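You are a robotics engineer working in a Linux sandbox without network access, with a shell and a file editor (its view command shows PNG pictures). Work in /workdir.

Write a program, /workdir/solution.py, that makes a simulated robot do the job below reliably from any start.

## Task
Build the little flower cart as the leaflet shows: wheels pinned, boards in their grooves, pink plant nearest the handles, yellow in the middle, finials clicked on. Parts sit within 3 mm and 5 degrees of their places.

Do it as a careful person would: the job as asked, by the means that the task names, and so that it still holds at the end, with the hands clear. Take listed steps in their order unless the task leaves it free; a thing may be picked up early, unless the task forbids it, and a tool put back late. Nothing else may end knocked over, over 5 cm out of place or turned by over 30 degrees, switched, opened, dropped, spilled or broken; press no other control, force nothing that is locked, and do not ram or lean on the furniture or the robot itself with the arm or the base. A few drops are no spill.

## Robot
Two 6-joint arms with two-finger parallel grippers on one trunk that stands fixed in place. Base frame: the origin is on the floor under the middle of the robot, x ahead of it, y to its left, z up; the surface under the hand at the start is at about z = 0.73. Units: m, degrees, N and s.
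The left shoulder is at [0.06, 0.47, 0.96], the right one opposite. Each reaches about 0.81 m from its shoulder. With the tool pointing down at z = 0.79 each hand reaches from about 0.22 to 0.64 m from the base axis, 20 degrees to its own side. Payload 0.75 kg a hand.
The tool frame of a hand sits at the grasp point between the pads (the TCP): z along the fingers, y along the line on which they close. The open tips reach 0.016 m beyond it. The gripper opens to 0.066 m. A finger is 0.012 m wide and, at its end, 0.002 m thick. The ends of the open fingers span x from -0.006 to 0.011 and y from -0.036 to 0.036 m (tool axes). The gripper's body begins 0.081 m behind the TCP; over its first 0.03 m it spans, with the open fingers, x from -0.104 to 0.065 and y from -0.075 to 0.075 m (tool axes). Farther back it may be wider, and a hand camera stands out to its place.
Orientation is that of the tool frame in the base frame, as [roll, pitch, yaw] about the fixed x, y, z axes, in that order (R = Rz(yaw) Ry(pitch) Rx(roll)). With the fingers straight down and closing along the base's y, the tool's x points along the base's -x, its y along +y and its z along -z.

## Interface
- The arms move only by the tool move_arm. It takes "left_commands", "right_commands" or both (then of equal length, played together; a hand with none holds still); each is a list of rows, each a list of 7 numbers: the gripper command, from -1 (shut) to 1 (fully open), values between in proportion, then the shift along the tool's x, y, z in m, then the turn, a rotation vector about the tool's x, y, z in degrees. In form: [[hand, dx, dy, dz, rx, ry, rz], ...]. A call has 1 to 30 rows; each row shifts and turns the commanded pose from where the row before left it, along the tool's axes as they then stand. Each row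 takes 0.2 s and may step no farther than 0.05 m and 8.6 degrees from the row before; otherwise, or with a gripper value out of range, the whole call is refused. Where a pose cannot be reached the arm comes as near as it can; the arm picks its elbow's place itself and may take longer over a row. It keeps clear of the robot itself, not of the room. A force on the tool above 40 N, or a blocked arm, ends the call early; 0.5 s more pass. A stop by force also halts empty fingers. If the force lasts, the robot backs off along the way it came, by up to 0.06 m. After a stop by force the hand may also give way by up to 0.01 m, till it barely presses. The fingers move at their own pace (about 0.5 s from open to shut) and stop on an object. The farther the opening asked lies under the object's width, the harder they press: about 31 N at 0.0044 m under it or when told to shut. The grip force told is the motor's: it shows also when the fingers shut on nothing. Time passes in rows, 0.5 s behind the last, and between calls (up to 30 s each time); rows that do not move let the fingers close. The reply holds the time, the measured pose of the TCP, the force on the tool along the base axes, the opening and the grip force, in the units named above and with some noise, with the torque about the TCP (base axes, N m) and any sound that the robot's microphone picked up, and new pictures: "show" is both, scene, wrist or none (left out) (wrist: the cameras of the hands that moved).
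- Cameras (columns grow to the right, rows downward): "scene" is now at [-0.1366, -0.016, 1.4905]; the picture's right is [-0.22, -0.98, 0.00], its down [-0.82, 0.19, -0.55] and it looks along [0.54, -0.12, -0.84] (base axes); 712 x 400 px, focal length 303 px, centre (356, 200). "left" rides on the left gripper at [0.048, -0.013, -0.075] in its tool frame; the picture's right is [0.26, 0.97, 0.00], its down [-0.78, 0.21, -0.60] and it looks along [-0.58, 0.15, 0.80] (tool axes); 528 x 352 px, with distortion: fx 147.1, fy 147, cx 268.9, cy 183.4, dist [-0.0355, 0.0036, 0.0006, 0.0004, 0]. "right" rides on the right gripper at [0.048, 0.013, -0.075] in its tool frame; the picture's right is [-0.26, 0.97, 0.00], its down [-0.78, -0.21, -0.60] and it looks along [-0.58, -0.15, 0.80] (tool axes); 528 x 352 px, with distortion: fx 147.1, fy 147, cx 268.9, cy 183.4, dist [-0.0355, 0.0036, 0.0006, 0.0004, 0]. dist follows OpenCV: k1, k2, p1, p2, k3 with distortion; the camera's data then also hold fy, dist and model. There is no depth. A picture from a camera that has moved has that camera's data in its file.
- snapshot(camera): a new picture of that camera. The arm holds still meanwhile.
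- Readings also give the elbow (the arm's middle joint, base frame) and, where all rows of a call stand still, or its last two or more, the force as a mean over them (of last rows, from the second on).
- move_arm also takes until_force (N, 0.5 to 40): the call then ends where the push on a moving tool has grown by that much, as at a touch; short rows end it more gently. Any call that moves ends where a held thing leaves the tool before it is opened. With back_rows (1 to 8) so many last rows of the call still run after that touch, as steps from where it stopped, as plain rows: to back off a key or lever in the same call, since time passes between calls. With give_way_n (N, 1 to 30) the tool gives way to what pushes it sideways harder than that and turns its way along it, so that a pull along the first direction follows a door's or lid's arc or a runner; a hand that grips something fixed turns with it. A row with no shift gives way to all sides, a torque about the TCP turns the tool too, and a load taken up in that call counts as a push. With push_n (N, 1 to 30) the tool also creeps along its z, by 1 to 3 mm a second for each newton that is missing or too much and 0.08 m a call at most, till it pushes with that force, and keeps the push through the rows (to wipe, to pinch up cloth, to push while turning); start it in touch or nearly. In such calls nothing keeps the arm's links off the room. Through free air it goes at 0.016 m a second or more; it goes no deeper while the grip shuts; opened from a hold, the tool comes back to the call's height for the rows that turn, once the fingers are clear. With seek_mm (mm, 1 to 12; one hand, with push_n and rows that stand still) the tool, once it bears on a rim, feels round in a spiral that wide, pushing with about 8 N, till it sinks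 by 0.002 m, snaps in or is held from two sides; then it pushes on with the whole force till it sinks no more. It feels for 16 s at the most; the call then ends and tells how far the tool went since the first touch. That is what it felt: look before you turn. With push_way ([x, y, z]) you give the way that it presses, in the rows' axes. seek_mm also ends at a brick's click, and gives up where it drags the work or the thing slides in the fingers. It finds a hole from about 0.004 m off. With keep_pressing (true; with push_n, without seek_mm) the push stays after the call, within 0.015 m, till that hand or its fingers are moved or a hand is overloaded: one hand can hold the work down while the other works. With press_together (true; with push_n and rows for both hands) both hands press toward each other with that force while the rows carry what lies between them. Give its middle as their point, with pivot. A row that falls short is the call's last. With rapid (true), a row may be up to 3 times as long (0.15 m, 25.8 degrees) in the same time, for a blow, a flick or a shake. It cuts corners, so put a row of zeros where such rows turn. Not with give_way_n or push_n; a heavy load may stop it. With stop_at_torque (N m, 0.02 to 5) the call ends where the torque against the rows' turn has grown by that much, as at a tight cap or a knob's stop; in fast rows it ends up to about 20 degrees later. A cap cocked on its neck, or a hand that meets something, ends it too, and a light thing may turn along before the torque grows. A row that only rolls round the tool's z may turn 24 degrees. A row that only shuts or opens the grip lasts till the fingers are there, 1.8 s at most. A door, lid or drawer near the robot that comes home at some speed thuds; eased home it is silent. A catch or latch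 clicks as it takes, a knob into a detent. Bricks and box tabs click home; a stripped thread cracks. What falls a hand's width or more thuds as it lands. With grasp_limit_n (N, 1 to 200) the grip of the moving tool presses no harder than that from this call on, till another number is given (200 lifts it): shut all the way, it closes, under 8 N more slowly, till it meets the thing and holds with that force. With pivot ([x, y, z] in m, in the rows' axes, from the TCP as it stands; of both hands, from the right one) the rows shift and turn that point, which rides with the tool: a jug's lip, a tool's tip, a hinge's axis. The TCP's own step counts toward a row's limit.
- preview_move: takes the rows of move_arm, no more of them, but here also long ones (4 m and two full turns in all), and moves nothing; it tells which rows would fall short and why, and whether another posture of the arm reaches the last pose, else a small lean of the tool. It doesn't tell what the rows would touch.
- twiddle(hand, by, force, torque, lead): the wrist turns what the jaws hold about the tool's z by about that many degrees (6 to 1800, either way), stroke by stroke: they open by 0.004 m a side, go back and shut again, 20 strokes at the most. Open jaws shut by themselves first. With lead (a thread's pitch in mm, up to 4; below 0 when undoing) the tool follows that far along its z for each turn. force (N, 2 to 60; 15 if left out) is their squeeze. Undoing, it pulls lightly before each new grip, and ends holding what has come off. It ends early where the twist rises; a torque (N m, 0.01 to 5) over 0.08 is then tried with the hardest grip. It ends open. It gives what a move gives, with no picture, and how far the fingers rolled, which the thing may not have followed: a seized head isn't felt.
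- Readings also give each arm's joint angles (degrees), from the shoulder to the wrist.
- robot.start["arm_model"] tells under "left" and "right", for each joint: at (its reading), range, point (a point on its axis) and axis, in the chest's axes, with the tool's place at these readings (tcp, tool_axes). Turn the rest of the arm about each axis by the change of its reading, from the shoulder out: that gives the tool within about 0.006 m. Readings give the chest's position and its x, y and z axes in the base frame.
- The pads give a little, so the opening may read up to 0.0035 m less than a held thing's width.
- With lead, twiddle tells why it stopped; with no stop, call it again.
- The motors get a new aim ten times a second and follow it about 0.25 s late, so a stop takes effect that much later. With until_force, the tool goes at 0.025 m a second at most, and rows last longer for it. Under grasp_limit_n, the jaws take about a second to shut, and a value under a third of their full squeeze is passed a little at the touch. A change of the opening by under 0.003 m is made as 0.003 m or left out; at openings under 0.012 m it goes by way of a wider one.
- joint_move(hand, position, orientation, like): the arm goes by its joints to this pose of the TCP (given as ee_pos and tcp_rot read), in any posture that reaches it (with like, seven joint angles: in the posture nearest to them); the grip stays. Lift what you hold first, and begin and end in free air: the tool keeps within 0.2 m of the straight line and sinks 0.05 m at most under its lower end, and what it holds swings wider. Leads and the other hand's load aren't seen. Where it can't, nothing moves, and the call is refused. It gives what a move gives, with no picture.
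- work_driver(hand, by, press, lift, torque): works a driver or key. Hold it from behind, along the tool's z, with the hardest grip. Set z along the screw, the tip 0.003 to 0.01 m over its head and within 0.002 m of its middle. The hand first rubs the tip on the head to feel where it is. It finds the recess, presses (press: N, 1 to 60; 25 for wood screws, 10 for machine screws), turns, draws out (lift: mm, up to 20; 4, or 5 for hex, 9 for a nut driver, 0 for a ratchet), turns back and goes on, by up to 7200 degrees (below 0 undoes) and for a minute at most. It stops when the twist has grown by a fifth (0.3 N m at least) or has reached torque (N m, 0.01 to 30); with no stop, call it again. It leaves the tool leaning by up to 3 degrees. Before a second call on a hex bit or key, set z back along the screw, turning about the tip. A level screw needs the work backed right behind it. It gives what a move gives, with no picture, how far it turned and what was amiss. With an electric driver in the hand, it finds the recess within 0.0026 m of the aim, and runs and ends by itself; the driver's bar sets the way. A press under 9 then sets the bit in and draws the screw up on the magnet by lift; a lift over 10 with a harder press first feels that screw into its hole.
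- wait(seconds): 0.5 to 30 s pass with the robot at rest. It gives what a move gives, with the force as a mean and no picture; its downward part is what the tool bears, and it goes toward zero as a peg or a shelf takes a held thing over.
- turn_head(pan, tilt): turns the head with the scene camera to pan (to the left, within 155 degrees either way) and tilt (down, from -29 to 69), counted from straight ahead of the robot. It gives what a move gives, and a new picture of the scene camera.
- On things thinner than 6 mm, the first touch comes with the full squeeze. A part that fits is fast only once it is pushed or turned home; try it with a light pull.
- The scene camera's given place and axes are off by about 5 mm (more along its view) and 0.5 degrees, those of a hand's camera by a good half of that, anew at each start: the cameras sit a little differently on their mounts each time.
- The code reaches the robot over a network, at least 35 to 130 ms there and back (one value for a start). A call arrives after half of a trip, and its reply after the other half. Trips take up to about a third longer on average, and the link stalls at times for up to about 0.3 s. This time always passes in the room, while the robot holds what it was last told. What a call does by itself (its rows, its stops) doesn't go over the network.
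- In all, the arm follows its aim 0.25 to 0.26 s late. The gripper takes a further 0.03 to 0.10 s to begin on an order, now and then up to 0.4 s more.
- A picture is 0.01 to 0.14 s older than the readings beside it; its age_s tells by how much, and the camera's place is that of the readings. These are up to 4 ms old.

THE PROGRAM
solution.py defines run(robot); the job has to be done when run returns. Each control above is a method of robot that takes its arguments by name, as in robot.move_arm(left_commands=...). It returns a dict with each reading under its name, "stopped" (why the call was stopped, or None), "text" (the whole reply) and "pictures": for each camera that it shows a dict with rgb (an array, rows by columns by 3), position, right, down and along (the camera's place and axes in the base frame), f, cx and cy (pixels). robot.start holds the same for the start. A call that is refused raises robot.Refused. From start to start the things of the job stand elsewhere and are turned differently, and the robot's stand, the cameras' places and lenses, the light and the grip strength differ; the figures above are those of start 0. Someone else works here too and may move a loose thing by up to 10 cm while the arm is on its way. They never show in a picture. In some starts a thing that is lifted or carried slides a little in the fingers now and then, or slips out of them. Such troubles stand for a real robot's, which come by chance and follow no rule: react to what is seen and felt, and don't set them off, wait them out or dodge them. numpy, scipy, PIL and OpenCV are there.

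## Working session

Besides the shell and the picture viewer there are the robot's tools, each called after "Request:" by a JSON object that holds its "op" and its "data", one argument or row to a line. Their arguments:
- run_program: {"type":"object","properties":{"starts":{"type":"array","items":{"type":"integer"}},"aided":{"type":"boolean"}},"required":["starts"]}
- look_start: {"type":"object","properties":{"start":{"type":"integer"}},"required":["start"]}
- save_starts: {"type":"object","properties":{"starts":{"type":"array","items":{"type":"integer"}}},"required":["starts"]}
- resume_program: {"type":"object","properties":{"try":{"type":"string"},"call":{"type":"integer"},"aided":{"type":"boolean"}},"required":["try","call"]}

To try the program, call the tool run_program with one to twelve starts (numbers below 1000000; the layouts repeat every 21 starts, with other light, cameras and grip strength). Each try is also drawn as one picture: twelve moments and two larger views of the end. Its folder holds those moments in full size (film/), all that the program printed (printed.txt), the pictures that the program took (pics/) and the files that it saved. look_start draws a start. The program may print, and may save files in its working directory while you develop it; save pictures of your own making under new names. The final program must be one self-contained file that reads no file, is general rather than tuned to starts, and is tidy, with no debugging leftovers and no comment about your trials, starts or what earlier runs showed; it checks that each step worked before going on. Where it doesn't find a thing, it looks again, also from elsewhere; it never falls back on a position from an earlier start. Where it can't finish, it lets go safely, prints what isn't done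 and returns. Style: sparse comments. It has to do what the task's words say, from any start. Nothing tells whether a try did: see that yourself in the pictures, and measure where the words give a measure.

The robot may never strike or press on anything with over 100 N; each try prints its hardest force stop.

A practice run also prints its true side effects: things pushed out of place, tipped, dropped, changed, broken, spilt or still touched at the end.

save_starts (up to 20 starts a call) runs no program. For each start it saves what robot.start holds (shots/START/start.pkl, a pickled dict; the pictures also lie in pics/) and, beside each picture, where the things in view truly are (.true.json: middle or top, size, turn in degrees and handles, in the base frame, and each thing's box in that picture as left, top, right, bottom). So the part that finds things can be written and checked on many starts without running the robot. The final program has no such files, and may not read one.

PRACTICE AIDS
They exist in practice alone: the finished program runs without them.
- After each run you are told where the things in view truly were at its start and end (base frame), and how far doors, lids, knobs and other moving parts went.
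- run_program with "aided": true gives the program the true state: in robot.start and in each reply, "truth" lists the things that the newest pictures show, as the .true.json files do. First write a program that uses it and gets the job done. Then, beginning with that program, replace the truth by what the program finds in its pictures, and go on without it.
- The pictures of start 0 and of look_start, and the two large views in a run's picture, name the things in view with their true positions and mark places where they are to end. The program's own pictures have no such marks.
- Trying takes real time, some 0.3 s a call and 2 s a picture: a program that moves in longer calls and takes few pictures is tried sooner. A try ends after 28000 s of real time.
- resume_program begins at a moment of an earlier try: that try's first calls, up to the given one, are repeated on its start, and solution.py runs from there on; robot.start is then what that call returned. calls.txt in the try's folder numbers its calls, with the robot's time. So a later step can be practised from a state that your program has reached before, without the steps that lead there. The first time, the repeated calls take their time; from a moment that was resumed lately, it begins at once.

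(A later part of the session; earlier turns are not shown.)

```bash
cd /workdir && sed -n 150,185p runs/043_start20/log.txt | cut -c1-220; echo ------; sed -n 165,195p runs/043_start62/log.txt | cut -c1-220; echo -----; sed -n 168,195p runs/043_start41/log.txt | cut -c1-220
```

```text
#494 794s touch [[-0.3,-1.,-4.4]] 
  @499 right: chassi 0.78/380~0.4 !wheel 0.00/0~0.5 !wheel 0.41/125~0.2 ; {no 0.63>0.63} linch 0.63/25~0.1 ;
  @501 left: {no 0.61>0.64} chassi 0.63/384~0.2 wheel 0.58/32~0.3 !wheel 0.29/33~0.2 ; linch 0.61/6~0.1 ;
#501 799s touch [[-0.6,-0.6,-18.3]] 
  @509 right: f0.99 chassi 0.72/394~0.6 !pink 0.03/10~0.2 wheel 0.66/72~0.5 ; linch 0.74/18~0.3 ; (linch 0.64)
  @511 left: f0.92 wheelR 0.90/96~0.8 chassi 0.65/386~0.2 pink 0.87/15~0.5 yellow 0.55/10~0.6 purple 0.76/18~0.6 wheel 0.70/31~0.2 pole 0.79/22~0.8 !wheel 0.38/33~0.1 pole 0.42/22~0.8 ; {no 0.53>0.53} linch 0.53/19~0.1 ;
#514 820s RELEASED linch pin [[-0.6,-0.6,0.7]] [40.1 -80.6 44.9 | -0.2 -0.4 -90.0]
#514 820s STEP 5 cpu 195
  @515 scene: (wheel 0.77) (board 0.60) (canopy 0.67) (chassi 0.48) (pink 0.62) (yellow 0.02) (purple 0.60) (finial 0.23) (finial 0.17) (linch 0.27)
#515 820s TAKE wheel rack right cost 0.7 g406 skew 0 [594.1 -239.2 730.0 | 0.0 0.0 -91.0] tilt 0 0
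  @520 right: f0.94 wheelR 0.84/225~0.9 canopy 0.98/210~0.6 ; (wheel 0.85)
  @526 right: f0.93 wheelR 0.79/234~0.2 canopy 0.99/209~0.4 ; (wheel 0.83)
  @543 right: f0.95 wheelR 0.85/224~1.7 boardR 0.94/11~0.8 canopy 0.99/195~0.9 yellow 0.75/21~0.5 tail 0.85/6~0.8 ;
#543 871s TAKE linch pin right cost 11.4 g41 skew 0 [697.4 -156.2 735.7 | 179.8 90.0 -0.9] tilt 37 37
  @550 right: f0.91 wheelR 0.75/122~0.5 canopy 0.92/203~1.1 ; linch 0.85/30~0.5 ; (linch 0.66)
#557 923s gap 10.4
  @554 right: f0.97 wheelR 0.68/100~0.2 canopy 0.86/124~0.5 ; linch 0.82/31~0.1 ; (linch 0.71)
#563 929s RECOVER missed the linch pin
  @570 scene: (wheel 0.72) (board 0.60) (canopy 0.67) (chassi 0.64) (pink 0.62) (yellow 0.51) (purple 0.54) (finial 0.20) (finial 0.17) (linch -0.03)
  @571 scene: (wheel 0.72) (board 0.60) (canopy 0.67) (chassi 0.64) (pink 0.62) (yellow 0.51) (purple 0.55) (finial 0.22) (finial 0.15) (linch -0.02)
#577 966s find linch pin [699.6 -145.9 735.7 | -0.8 90.0 -140.4]
  @577 right: f0.91 wheelR 0.72/164~0.8 canopy 0.91/189~1.3 ; <linch [3.3, 3.3]> linch 0.79/19~0.1 ; (linch 0.68)
#577 966s TAKE linch pin right cost 6.7 g14 skew 0 [699.6 -145.9 735.7 | -0.8 90.0 -140.4] tilt 42 48
  @583 right: f0.85 wheelR 1.00/83~0.7 canopy 0.93/137~0.7 ; linch 0.73/27~1.0 ; (linch 0.66)
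#591 994s gap 10.2
  @588 right: f0.84 wheelR 1.00/48~0.3 canopy 0.94/125~0.2 ; linch 0.80/29~0.1 ; (linch 0.68)
#603 1018s watch 2 126
  @600 right: wheelR 1.00/9~0.3 canopy 1.00/26~1.2 chassi 0.79/603~1.4 wheel 0.53/46~1.0 wheel 0.83/64~1.6 ; {no 0.56>0.57} linch 0.56/23~0.8 ;
  @605 right: chassi 0.81/506~0.2 wheel 0.45/51~0.1 wheel 0.78/61~0.1 ; linch 0.69/26~0.2 ;
  @607 left: chassi 0.78/484~0.5 !wheel 0.35/120~0.6 wheel 0.53/24~0.6 ; {BOLD 0.12>0.75} linch 0.75/20~1.9 ;
#607 1021s measure [[0.8,-3.8,9.8]] doubt 1.45
  @610 right: chassi 0.79/503~0.5 !wheel 0.28/69~0.4 wheel 0.76/61~0.6 ; {no 0.15>0.40} !linch 0.15/30~0.1 ;
  @612 left: chassi 0.80/487~0.3 !wheel 0.34/116~0.2 wheel 0.63/24~0.5 ; linch 0.75/19~0.1 ;
#612 1025s measure [[0.7,-1.6,0.1]] doubt 1.23
  @622 right: chassi 0.75/491~0.3 wheel 0.46/71~0.3 wheel 0.80/60~0.5 ; {no 0.31>0.29} !linch 0.31/27~0.2 ;
  @624 left: chassi 0.79/478~0.3 !wheel 0.26/113~0.3 wheel 0.58/24~0.2 ; linch 0.83/17~0.1 ;
------
#520 816s touch [[-0.6,-0.3,-18.4]] 
  @528 right: f0.88 wheelR 0.72/17~0.4 boardR 0.98/41~0.6 chassi 0.79/300~0.3 pink 0.89/34~0.4 purple 0.86/11~0.4 wheel 0.84/30~0.3 wheel 0.51/95~0.3 side 0.96/11~0.5 ; linch 0.93/19~0.3 ; (linch 0.82)
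  @530 left: f0.90 wheelR 0.90/12~0.6 canopy 0.93/30~0.6 chassi 0.74/518~0.2 pink 0.77/9~0.2 purple 0.73/11~0.3 pole 0.54/17~0.6 !wheel 0.31/50~0.1 !pole 0.14/15~0.7 ; linch 0.97/20~0.0 ; (linch 0.78)
#533 836s RELEASED linch pin [[-0.6,-0.3,0.6]] [39.9 -80.6 45.1 | -0.3 0.4 90.0]
#533 836s STEP 5 cpu 187
  @534 scene: (wheel 0.72) (board 0.60) (canopy 0.62) (chassi 0.46) (pink 0.61) (yellow 0.00) (purple 0.43) (finial 0.15) (finial 0.18) (linch 0.18)
#534 836s TAKE wheel rack right cost 0.7 g406 skew 0 [593.6 -236.5 730.0 | 0.0 0.0 -90.9] tilt 0 0
  @539 right: f0.98 wheelR 0.84/223~0.7 canopy 0.99/161~0.9 chassi 0.89/42~1.0 ; (wheel 0.86)
  @544 right: f0.92 wheelR 0.77/260~0.3 canopy 0.98/79~0.1 chassi 0.75/25~0.2 ; (wheel 0.85)
  @560 right: f0.98 wheelR 0.80/243~1.8 canopy 0.99/104~0.5 chassi 0.84/46~0.6 pink 0.67/9~0.7 yellow 0.69/43~0.7 ;
#560 886s TAKE linch pin right cost 11.2 g38 skew 0 [696.4 -152.6 735.7 | -1.3 90.0 178.1] tilt 37 37
  @565 right: f0.94 wheelR 0.85/140~0.4 canopy 0.93/196~0.9 ; linch 0.94/25~0.9 ; (linch 0.83)
#573 930s gap 10.5
  @570 right: f0.91 wheelR 0.99/94~0.3 canopy 0.95/160~0.4 ; linch 0.92/33~0.2 ; (linch 0.86)
#579 936s RECOVER missed the linch pin
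  @586 scene: (wheel 0.70) (board 0.59) (canopy 0.61) (chassi 0.63) (pink 0.60) (yellow 0.48) (purple 0.52) (finial 0.17) (finial 0.18) (linch 0.13)
  @587 scene: (wheel 0.70) (board 0.59) (canopy 0.60) (chassi 0.63) (pink 0.60) (yellow 0.48) (purple 0.52) (finial 0.17) (finial 0.15) (linch 0.13)
#593 971s find linch pin [696.0 -147.7 735.7 | -179.6 90.0 38.4]
  @593 right: f0.94 wheelR 0.66/88~0.3 canopy 0.92/224~1.3 ; <linch [3.1, 3.1]> linch 0.76/18~0.1 ; (linch 0.74)
#593 971s TAKE linch pin right cost 11.6 g65 skew 0 [696.0 -147.7 735.7 | -179.6 90.0 38.4] tilt 41 41
  @600 right: f0.90 wheelR 0.73/171~0.8 canopy 0.91/218~0.7 ; linch 0.82/25~1.0 ; (linch 0.72)
#608 1014s gap 10.5
  @605 right: f0.89 wheelR 0.85/120~0.6 canopy 0.94/181~0.9 ; linch 0.87/27~0.3 ; (linch 0.77)
  @617 right: {no 0.58>0.58} chassi 0.75/97~0.7 pink 1.00/18~0.7 yellow 0.68/156~0.7 !wheel 0.32/139~0.7 wheel 0.53/20~0.7 ; linch 0.75/24~0.5 ;
  @632 right: f0.85 {no 0.65>0.68} chassi 0.75/118~0.6 pink 1.00/9~0.5 yellow 0.75/106~0.5 purple 0.88/36~0.4 wheel 0.43/121~0.8 !wheel 0.29/8~0.5 ; linch 0.94/29~0.2 ;
#632 1041s TAKE linch pin right cost 4.2 g1 skew 0 [380.6 -199.8 735.7 | 0.2 -90.0 179.6] tilt 34 56
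  @637 right: f0.94 wheelR 0.79/38~0.8 chassi 0.67/56~0.2 pink 0.79/96~0.3 yellow 0.83/36~0.3 purple 0.77/80~0.2 !wheel 0.33/33~0.3 ; linch 0.95/23~0.5 ; (linch 0.76)
#645 1059s gap 10.5
  @642 right: f1.00 !chassi 0.35/31~0.3 pink 0.77/103~0.5 yellow 0.95/35~0.5 purple 0.71/76~0.6 !wheel 0.19/17~0.3 ; linch 0.90/30~0.4 ; (linch 0.78)
#658 1086s watch 2 125
  @655 right: boardR 0.94/46~2.3 canopy 0.96/154~1.8 chassi 0.84/295~1.2 !wheel 0.34/189~0.9 side 0.66/9~2.2 side 0.72/12~2.2 tail 0.96/8~2.2 ; {no 0.64>0.64} linch 0.64/27~0.1 ;
-----
  @542 left: f0.92 wheelR 0.95/95~0.6 chassi 0.84/388~0.3 pink 0.88/7~0.3 yellow 0.56/10~0.4 purple 0.86/17~0.5 wheel 0.81/31~0.3 pole 0.79/21~0.6 wheel 0.44/34~0.3 pole 0.48/22~0.7 ; linch 1.00/19~0.2 ; (linch 0.79)
#545 827s RELEASED linch pin [[-0.1,-0.2,0.5]] [40.1 -80.7 44.9 | -0.2 -0.2 -90.0]
#545 827s STEP 5 cpu 178
  @546 scene: (wheel 0.71) (board 0.70) (canopy 0.56) (chassi 0.51) (pink 0.57) (yellow 0.39) (purple 0.44) (finial 0.15) (finial 0.13) (linch 0.05)
#546 827s TAKE wheel rack right cost 0.7 g406 skew 0 [592.5 -238.6 730.0 | 0.0 0.0 -90.4] tilt 0 0
  @551 right: f0.98 wheelR 0.84/226~1.2 canopy 0.98/127~0.9 chassi 0.84/35~1.3 ; (wheel 0.83)
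  @556 right: f0.97 wheelR 0.82/241~0.2 canopy 0.98/73~0.3 chassi 0.84/23~0.2 ; (wheel 0.83)
  @575 right: f0.98 wheelR 0.82/252~4.4 canopy 0.97/66~0.8 chassi 0.96/30~1.0 pink 0.80/27~1.3 yellow 0.68/78~1.2 ;
#575 875s TAKE linch pin right cost 6.9 g2 skew 0 [696.6 -154.9 735.7 | -12.4 90.0 168.3] tilt 42 48
#580 893s TRUTH linch pin [648.,-134.,736.] 87.0
  @580 right: f0.85 wheelR 0.55/38~0.3 canopy 0.89/215~0.8 ; {no 0.00>0.00} !linch 0.00/24~0.0 ; (linch -0.95)
#580 893s RECOVER the linch pin is not where it was
#587 910s find linch pin False
  @587 scene: (wheel 0.72) (board 0.70) (canopy 0.56) (chassi 0.64) (pink 0.59) (yellow 0.46) (purple 0.49) (finial 0.15) (finial 0.09) (linch -0.70)
#588 910s find linch pin [649.0 -128.0 735.7 | -172.3 90.0 0.0]
  @588 scene: (wheel 0.72) (board 0.69) (canopy 0.56) (chassi 0.65) (pink 0.59) (yellow 0.46) (purple 0.49) (finial 0.16) (finial 0.11) linch 0.97/17~0.6 ; (linch 0.14)
#593 925s find linch pin [650.8 -126.5 735.7 | -3.1 90.0 175.0]
  @593 right: f0.95 {no 0.65>0.65} wheelR 0.57/72~0.4 boardR 0.98/18~1.7 canopy 0.82/36~0.9 !wheel 0.28/15~0.8 side 0.81/9~1.7 ; <linch [4.8, 4.8]> linch 0.85/29~0.1 ; (linch 0.74)
#593 925s TAKE linch pin right cost 5.5 g1 skew 0 [650.8 -126.5 735.7 | -3.1 90.0 175.0] tilt 34 56
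  @598 right: f0.95 wheelR 0.50/98~0.3 boardR 0.46/5~1.2 canopy 0.91/250~0.7 ; linch 0.99/23~0.3 ; (linch 0.71)
#606 943s gap 10.5
  @603 right: f0.86 wheelR 0.48/73~0.6 canopy 0.87/166~1.0 ; linch 0.96/30~0.3 ; (linch 0.76)
#618 968s watch 2 129
  @615 right: boardR 0.85/45~2.2 canopy 0.97/168~1.6 chassi 0.84/288~1.7 !wheel 0.23/181~1.4 side 0.57/8~2.2 side 0.66/10~2.2 tail 0.63/8~2.2 ; {no 0.48>0.46} linch 0.48/25~0.6 ;
  @620 right: {no 0.53>0.53} chassi 0.80/271~0.2 !wheel 0.19/179~0.2 wheel 0.51/4~0.3 ; {no 0.28>0.32} !linch 0.28/25~0.1 ;
  @622 left: chassi 0.90/443~0.8 !wheel 0.33/143~0.6 wheel 0.53/15~0.9 ; linch 0.87/22~0.3 ;
#622 971s measure [[2.4,-1.8,8.6]] doubt 0.99
  @626 right: {no 0.53>0.53} chassi 0.80/255~0.3 !wheel 0.20/181~0.3 wheel 0.96/5~0.3 ; {no 0.50>0.57} linch 0.50/26~0.0 ;
```

```bash
cd /workdir && sed -n 553,566p runs/043_start20/calls.txt | cut -c1-260; echo; sed -n 569,582p runs/043_start62/calls.txt | cut -c1-260; grep -n "def lying" -A32 solution.py; grep -n "def end_on" -A20 solution.py
```

```text
553 919.8 s wait
554 919.9 s snapshot
555 921.1 s joint_move
556 922.0 s joint_move
557 923.0 s move_arm
558 924.9 s move_arm
559 925.7 s joint_move
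560 926.6 s joint_move
561 927.5 s joint_move
562 928.4 s joint_move
563 929.4 s joint_move
564 931.0 s wait
565 932.6 s wait
566 939.6 s move_arm

569 926.7 s wait
570 926.8 s snapshot
571 927.9 s joint_move
572 928.8 s joint_move
573 929.8 s move_arm
574 931.6 s move_arm
575 932.5 s joint_move
576 933.4 s joint_move
577 934.3 s joint_move
578 935.1 s joint_move
579 936.0 s joint_move
580 937.6 s wait
581 939.2 s wait
582 946.0 s move_arm
1466:def lying(point, width, spare, angles, depth=0, tilts=(-41, -46, -52)):
1467-    """Rough holds for a thing on its side, with the jaws at an angle to the line across it; flat ones reach farthest."""
1468-    return [g for a in angles for flip in (0, 180)
1469-            for g in leaning(point, width, spare, depth, tilts, ROUGH + 2 - depth, turned=rx(a + flip) @ ry(90))]
1470-
1471-
1472-ROUND, HALF, UPRIGHT = [rz(a) for a in range(0, 360, 10)], [rz(0), rz(180)], np.eye(3)
1473-TILTS = (0, 15, -15, 30, -30, 42, -42, 55, -55)
1474-ANY_TILT = [*range(-64, 65, 8), *(s * tilt for tilt in range(72, 150, 10) for s in (1, -1))]
1475-SKEWS, STANDING = (0, 8, -8, 14, -14, 20, -20), [Rest(UPRIGHT, 360)]
1476-
1477-
1478-def propped(tip, *angles):
1479-    return [Rest(tip(angle), 360, PROPPED) for angle in angles]
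1480-
1481-
1482-def board_kind(shape, off_middle, near_end):
1483-    """Held by its faces; one that lies flat is first taken by its edges."""
1484-    grasps = [g for x in (0, off_middle, -off_middle)
1485-              for g in leaning((x, 0, 12), 6, 18, 4, TILTS[:7], (x * MM / shape.high[0]) ** 2 * 2)]
1486-    grasps += [g for s in (1, -1) for g in leaning((s * near_end, 0, 0), 38, 14, 1.2, TILTS[:5], 1, (0, 14, -14), rx(90))]
1487-    rests = [Rest(rx(90), 180), Rest(UPRIGHT, 180, 15), *propped(rx, 30, 60), *propped(lambda a: ry(a) @ rx(90), 15)]
1488-    return Kind(shape, rests, grasps, HALF + [R @ rx(180) for R in HALF], [(s * shape.high[0] / MM, 0, -19) for s in (-1, 1)])
1489-
1490-
1491-KINDS = {
1492-    'wheel rack': Kind(WHEEL_RACK, STANDING,
1493-                       [g for a in (0, 180) for g in leaning((-30, 0, 22), 51, 5, 1, TILTS[:7], turned=rz(a))]
1494-                       + [g for a in (0, 180) for x in (-26, -45, -64) for y in (-42.2, 42.2)
1495-                          for g in leaning((x, y, 22), 15.5, 6, 1, TILTS[:7], 0.5, (0, 14, -14, 22, -22, 30, -30), rz(a))]),
1496-    'board rack': Kind(BOARD_RACK, STANDING),
1497-    'chassis': Kind(CHASSIS, STANDING, [g for x in (-26.5, 26.5) for a in (90, -90)
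1498-                                        for g in leaning((x, 0, 60), 17, 18, 1, TILTS[:7], turned=rz(a))]),
1461:def end_on(low, high):
1462-    return [Grasp(pinch((0, 0, (low + high) / 2), s * EZ, -EX, depth), high - low, 12, ROUGH + 2 - depth)
1463-            for s in (1, -1) for depth in (2, 0)]
1464-
1465-
1466-def lying(point, width, spare, angles, depth=0, tilts=(-41, -46, -52)):
1467-    """Rough holds for a thing on its side, with the jaws at an angle to the line across it; flat ones reach farthest."""
1468-    return [g for a in angles for flip in (0, 180)
1469-            for g in leaning(point, width, spare, depth, tilts, ROUGH + 2 - depth, turned=rx(a + flip) @ ry(90))]
1470-
1471-
1472-ROUND, HALF, UPRIGHT = [rz(a) for a in range(0, 360, 10)], [rz(0), rz(180)], np.eye(3)
1473-TILTS = (0, 15, -15, 30, -30, 42, -42, 55, -55)
1474-ANY_TILT = [*range(-64, 65, 8), *(s * tilt for tilt in range(72, 150, 10) for s in (1, -1))]
1475-SKEWS, STANDING = (0, 8, -8, 14, -14, 20, -20), [Rest(UPRIGHT, 360)]
1476-
1477-
1478-def propped(tip, *angles):
1479-    return [Rest(tip(angle), 360, PROPPED) for angle in angles]
1480-
1481-
```

```bash
cd /workdir && grep -n "missed the" -B60 -A25 solution.py | sed -n 1,140p
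```

```text
2210-        return Shape([box(UNKNOWN, (-168, 128), (-62, 62), (0, 100)), box(UNKNOWN, (-10, 90), (-130, 130), (0, 100))]), T
2211-
2212-    def reserved(self):
2213-        return [self.zone(self.cart.pose())] if self.cart.found() else []
2214-
2215-    def spots(self, part, keep_free, count):
2216-        """Bare places on the table that are easy to reach, with their costs."""
2217-        points = np.c_[lattice(np.arange(24, 58, 2), np.arange(-40, 50, 2)) / 100, np.full(17 * 45, TABLE + 0.01)]
2218-        bodies = Room(self.arms[0], [part], keep_free, True).bodies
2219-        room = np.min([shape.distance(put(inv(T), points)) for shape, T in bodies], 0) - part.shape.radius
2220-        handy = (0.33, 0.25), (0.33, -0.25), (0.22, 0)
2221-        cost = np.min([(np.linalg.norm(points[:, :2] - spot, axis=1) / 0.12) ** 2 for spot in handy], 0)
2222-        cost += (np.minimum(room - 0.04, 0) / 0.02) ** 2
2223-        cost[room < 0.005] = np.inf
2224-        spots = []
2225-        while len(spots) < count and cost.min() < np.inf:
2226-            spots.append((cost.min(), points[cost.argmin()] * (1, 1, 0)))
2227-            cost[np.linalg.norm(points - points[cost.argmin()], axis=1) < 0.07] = np.inf
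2228-        return spots
2229-
2230-    def resting_sites(self, part, keep_free, count):
2231-        return [(cost + rest.cost, Site(part, T, EZ * 0.025), Site(part, T, EZ * 0.02, True))
2232-                for cost, spot in self.spots(part, keep_free, count) for rest in part.kind.rests if rest.cost < FALLEN
2233-                for T in pose(spot) @ rest.poses(part.shape, 20)]
2234-
2235-    def slot_site(self, part, slot):
2236-        cart = self.cart.pose()
2237-        return Site(part, cart @ slot.T, cart[:3, :3] @ slot.out * (slot.depth + slot.clear), slot=slot)
2238-
2239-    @staticmethod
2240-    def heed(sight):
2241-        if sight.moved:
2242-            raise Trouble(f'the {sight.moved[0].name} is not where it was')
2243-
2244-    def grip(self, move):
2245-        """Closes the fingers on a part; returns the pose of the tool that was aimed at."""
2246-        arm, part, grasp = move.arm, move.part, move.grasp
2247-        base = part.parent if isinstance(part.parent, Part) else part
2248-
2249-        def aim(back):
2250-            return part.pose() @ move.turns[0] @ grasp.T @ pose((0, 0, -back))
2251-
2252-        self.attempt = part, aim(0)[:3, :3]
2253-        if not part.held():
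2254-            self.park(self.other(arm))
2255-        arm.jaws(grasp.opening)
2256-        self.go(arm, arm.reach(aim(grasp.back)))
2257-        for back in (grasp.back - 0.02, 0):
2258-            base.loosen(ON_TABLE / 8)
2259-            sight = self.look(arm, part)
2260-            if sight.presence(part) < (-0.1 if any(t.rides_on(base) for t in sight.found) else 0.4):
2261-                part.inspected = base.inspected = False
2262-                raise Trouble(f'the {part.name} is not where it was')
2263-            self.heed(sight)
2264-            arm.glide(aim(back))
2265-        arm.grasp = grasp
2266-        arm.jaws(grasp.width - 0.002 if part in self.racks else 0)
2267-        if not -SQUEEZE < arm.gap - grasp.width < 0.003 + abs(grasp.skew) * 0.0003:
2268-            self.let_go(arm)
2269-            part.inspected = False
2270:            raise Trouble(f'missed the {part.name}')
2271-        return aim(0)
2272-
2273-    def take(self, move):
2274-        arm, part, holder, aim = move.arm, move.part, move.part.parent, self.grip(move)
2275-        d = offset(pose(PAD), inv(arm.pose()) @ aim @ pose(PAD)) * (1, 0, 1, 0, 1, 0)
2276-        part.set(arm, nudged(pose(PAD), d) @ pose(-PAD) @ inv(move.grasp.held), sigmas((1, 0.3, 0.8), (1.5, 3, 1.5)), PAD)
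2277-        arm.load, arm.mishaps, part.awry = part, 0, False
2278-        arm.servo.weigh(0.2 + 10 * part.shape.radius)
2279-        for slot in self.slots:
2280-            slot.part = None if slot.part is part else slot.part
2281-        if holder in self.arms:
2282-            self.let_go(holder)
2283-            self.park(holder)
2284-        elif holder:
2285-            holder.loosen(ON_TABLE / 5)
2286-        arm.glide(shifted(arm.pose(), move.source.out), 0.008, holder is None)
2287-
2288-    def let_go(self, arm):
2289-        arm.load = None
2290-        arm.servo.weigh(0.02)
2291-        arm.jaws(arm.grasp.opening)
2292-        arm.glide(arm.pose() @ pose((0, 0, -arm.grasp.back)))
2293-
2294-    def set_down(self, arm, goal):
2295-        part = arm.load
```

```bash
cd /workdir && sed -n 1440,1465p solution.py; sed -n 1498,1535p solution.py; grep -n "^SQUEEZE\|SQUEEZE =" solution.py; grep -n "^PIN\b\|^PIN =" -A4 solution.py
```

```text
    """A sort of part: how it can lie, its grasps, the turns that leave it the same, and the points that go in first."""

    def __init__(self, shape, rests, grasps=(), turns=(np.eye(3),), tips=()):
        self.shape, self.rests, self.grasps, self.tips = shape, rests, grasps, np.multiply(tips, MM)
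        for g in grasps:
            points = put(inv(g.held), skin(shape, 0.008, 0)[:, :3])
            g.back = PAD[2] + 0.012 - points[np.linalg.norm(points[:, :2], axis=1) < 0.025, 2].min(initial=-0.012)
        self.turns, self.costs = np.array([pose(R=R) for R in turns]), np.array([g.cost for g in grasps])
        self.balanced = np.array([abs(put(g.held, PAD)[0]) < 0.06 for g in grasps], bool)
        self.fine = self.balanced & np.array([not g.rough for g in grasps], bool)
        taking, holding, self.backing = (np.reshape(poses, (-1, 1, 4, 4)) for poses in (
            [g.T for g in grasps], [g.held for g in grasps], [pose((0, 0, -g.back)) for g in grasps]))
        self.taking, self.holding = self.turns @ taking, self.turns @ holding


def leaning(point, width, spare, depth, tilts, cost=0.0, skews=(0,), turned=np.eye(3), blind=0.25):
    """Pinches from above; `blind` is the cost of a tilt that puts the camera right over the part."""
    return [Grasp(pinch(point, turned @ EY, turned @ ry(tilt) @ -EZ, depth), width, spare,
                  cost + blind * max(1 - abs(tilt - 30) / 35, 0), skew) for tilt in tilts for skew in skews]


def end_on(low, high):
    return [Grasp(pinch((0, 0, (low + high) / 2), s * EZ, -EX, depth), high - low, 12, ROUGH + 2 - depth)
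            for s in (1, -1) for depth in (2, 0)]


                                        for g in leaning((x, 0, 60), 17, 18, 1, TILTS[:7], turned=rz(a))]),
    'wheel': Kind(WHEEL, [Rest(UPRIGHT, 1, 20), Rest(rx(90), 180), *propped(rx, 25, 45, 68)],
                  [Grasp(pinch((33, 0, 0), EZ, -EX, 2.5), 8, 18, skew=s) for s in SKEWS[:5]]
                  + leaning((0, 0, 9.5), 23, 15, 5, TILTS[:7], 9),
                  ROUND + [R @ rx(180) for R in ROUND], [(0, 0, -11), (0, 0, 11)]),
    'linch pin': Kind(PIN, [Rest(ry(90), 360), Rest(rx(180), 1, 30)],
                      leaning((0, 0, 9), 12, 10, 2, ANY_TILT, blind=2) + end_on(-18.5, 16.5)
                      + lying((0, 0, 8), 18.5, 10, (40, -40), 2, (37, -37, 50, -50))
                      + lying((0, 0, 8), 18.5, 10, (40, -40)) + lying((0, 0, 8), 12, 10, (0,)),
                      ROUND, [(0, 0, -19)]),
    'side board': board_kind(SIDE_BOARD, 25, 45),
    'tail board': board_kind(TAIL_BOARD, 20, 28),
    'pole': Kind(POLE, [Rest(UPRIGHT, 1, 20), Rest(ry(90), 360), *propped(ry, 35, 65, 115)],
                 leaning((0, 0, 110), 10, 18, 4, TILTS) + leaning((0, 0, 80), 10, 14, 2, ANY_TILT, 1)
                 + [g for z in (15, 45, 120) for g in leaning((0, 0, z), 10, 10, 2, (90, 65, 115, -90, -65, -115), ROUGH)],
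                 ROUND, [(0, 0, 0)]),
    'canopy': Kind(CANOPY, [Rest(UPRIGHT, 180)],
                   [g for x in (0, 25, -25, 45, -45) for g in leaning((x, 0, 43), 18, 20, 1.5, TILTS[:7], (x / 50) ** 2, SKEWS)]
                   + [g for x in (65, -65, 95, -95) for g in leaning((x, 0, 43), 18, 16, 1, TILTS[:5], 0, (20, -20, 26, -26))],
                   HALF, [(-109, 0, 33), (109, 0, 33)]),
    'finial': Kind(FINIAL, [Rest(ry(81), 360), Rest(UPRIGHT, 1), Rest(rx(180), 1, FALLEN)],
                   leaning((0, 0, 3), 18, 12, 3, ANY_TILT) + end_on(-12, 12)
                   + lying((0, 0, 3), 19, 14, (0, 25, -25), 1) + lying((0, 0, -1), 24.5, 10, (50, -50), 1), ROUND, [(0, 0, -12)]),
    **{name + ' plant': Kind(shape, [Rest(UPRIGHT, 1), Rest(ry(90), 360, 12)],
                             leaning((0, 0, 38), 46, 20, 2, (*TILTS, 68, -68, 85, -85, 110, -110), blind=5), ROUND, [(0, 0, 0)])
       for name, shape in PLANTS.items()}}


class Slot:
    """A part's place on the chassis (mm). It goes in against the direction `out`, by `depth` from the first touch,
    and finds its way in from `play` off; on its way there it keeps `clear` above that. It is home within `slack`."""

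    def __init__(self, name, place, depth, play, clear=12, R=UPRIGHT, out=EZ, slack=1.8):
        self.name, self.T, self.out = name, pose(np.multiply(place, MM), R), out
        self.depth, self.play, self.clear, self.slack = depth * MM, play * MM, clear * MM, slack * MM
        self.part, self.fast, self.redone = None, False, 0

    def filled(self):
1025:PAD, WIDEST, SQUEEZE = np.array([3.4, 0, 16]) * MM, 0.066, 0.0045
652:PIN = Shape([Cone(BRASS, (0, 0, -18.5), (0, 0, -15), 0.6, 2, edges=False),
653-             *lathe(BRASS, [(-15, 2), (0, 2), (0, 5.7), (14.8, 5.7), (16.5, 4.1)])])
654-POLE = Shape(lathe(WOOD, [(0, 5), (130, 5), (130, 3.2), (150.5, 3.2), (154, 1.6)]))
655-FINIAL = Shape([Ball(RED, (0, 0, 3), 9.2),
656-                Cone(RED, (0, 0, -12), (0, 0, -2), 6.8, cuts=[Cone(DARK, (0, 0, -12), (0, 0, -2), 3.4)])])
```

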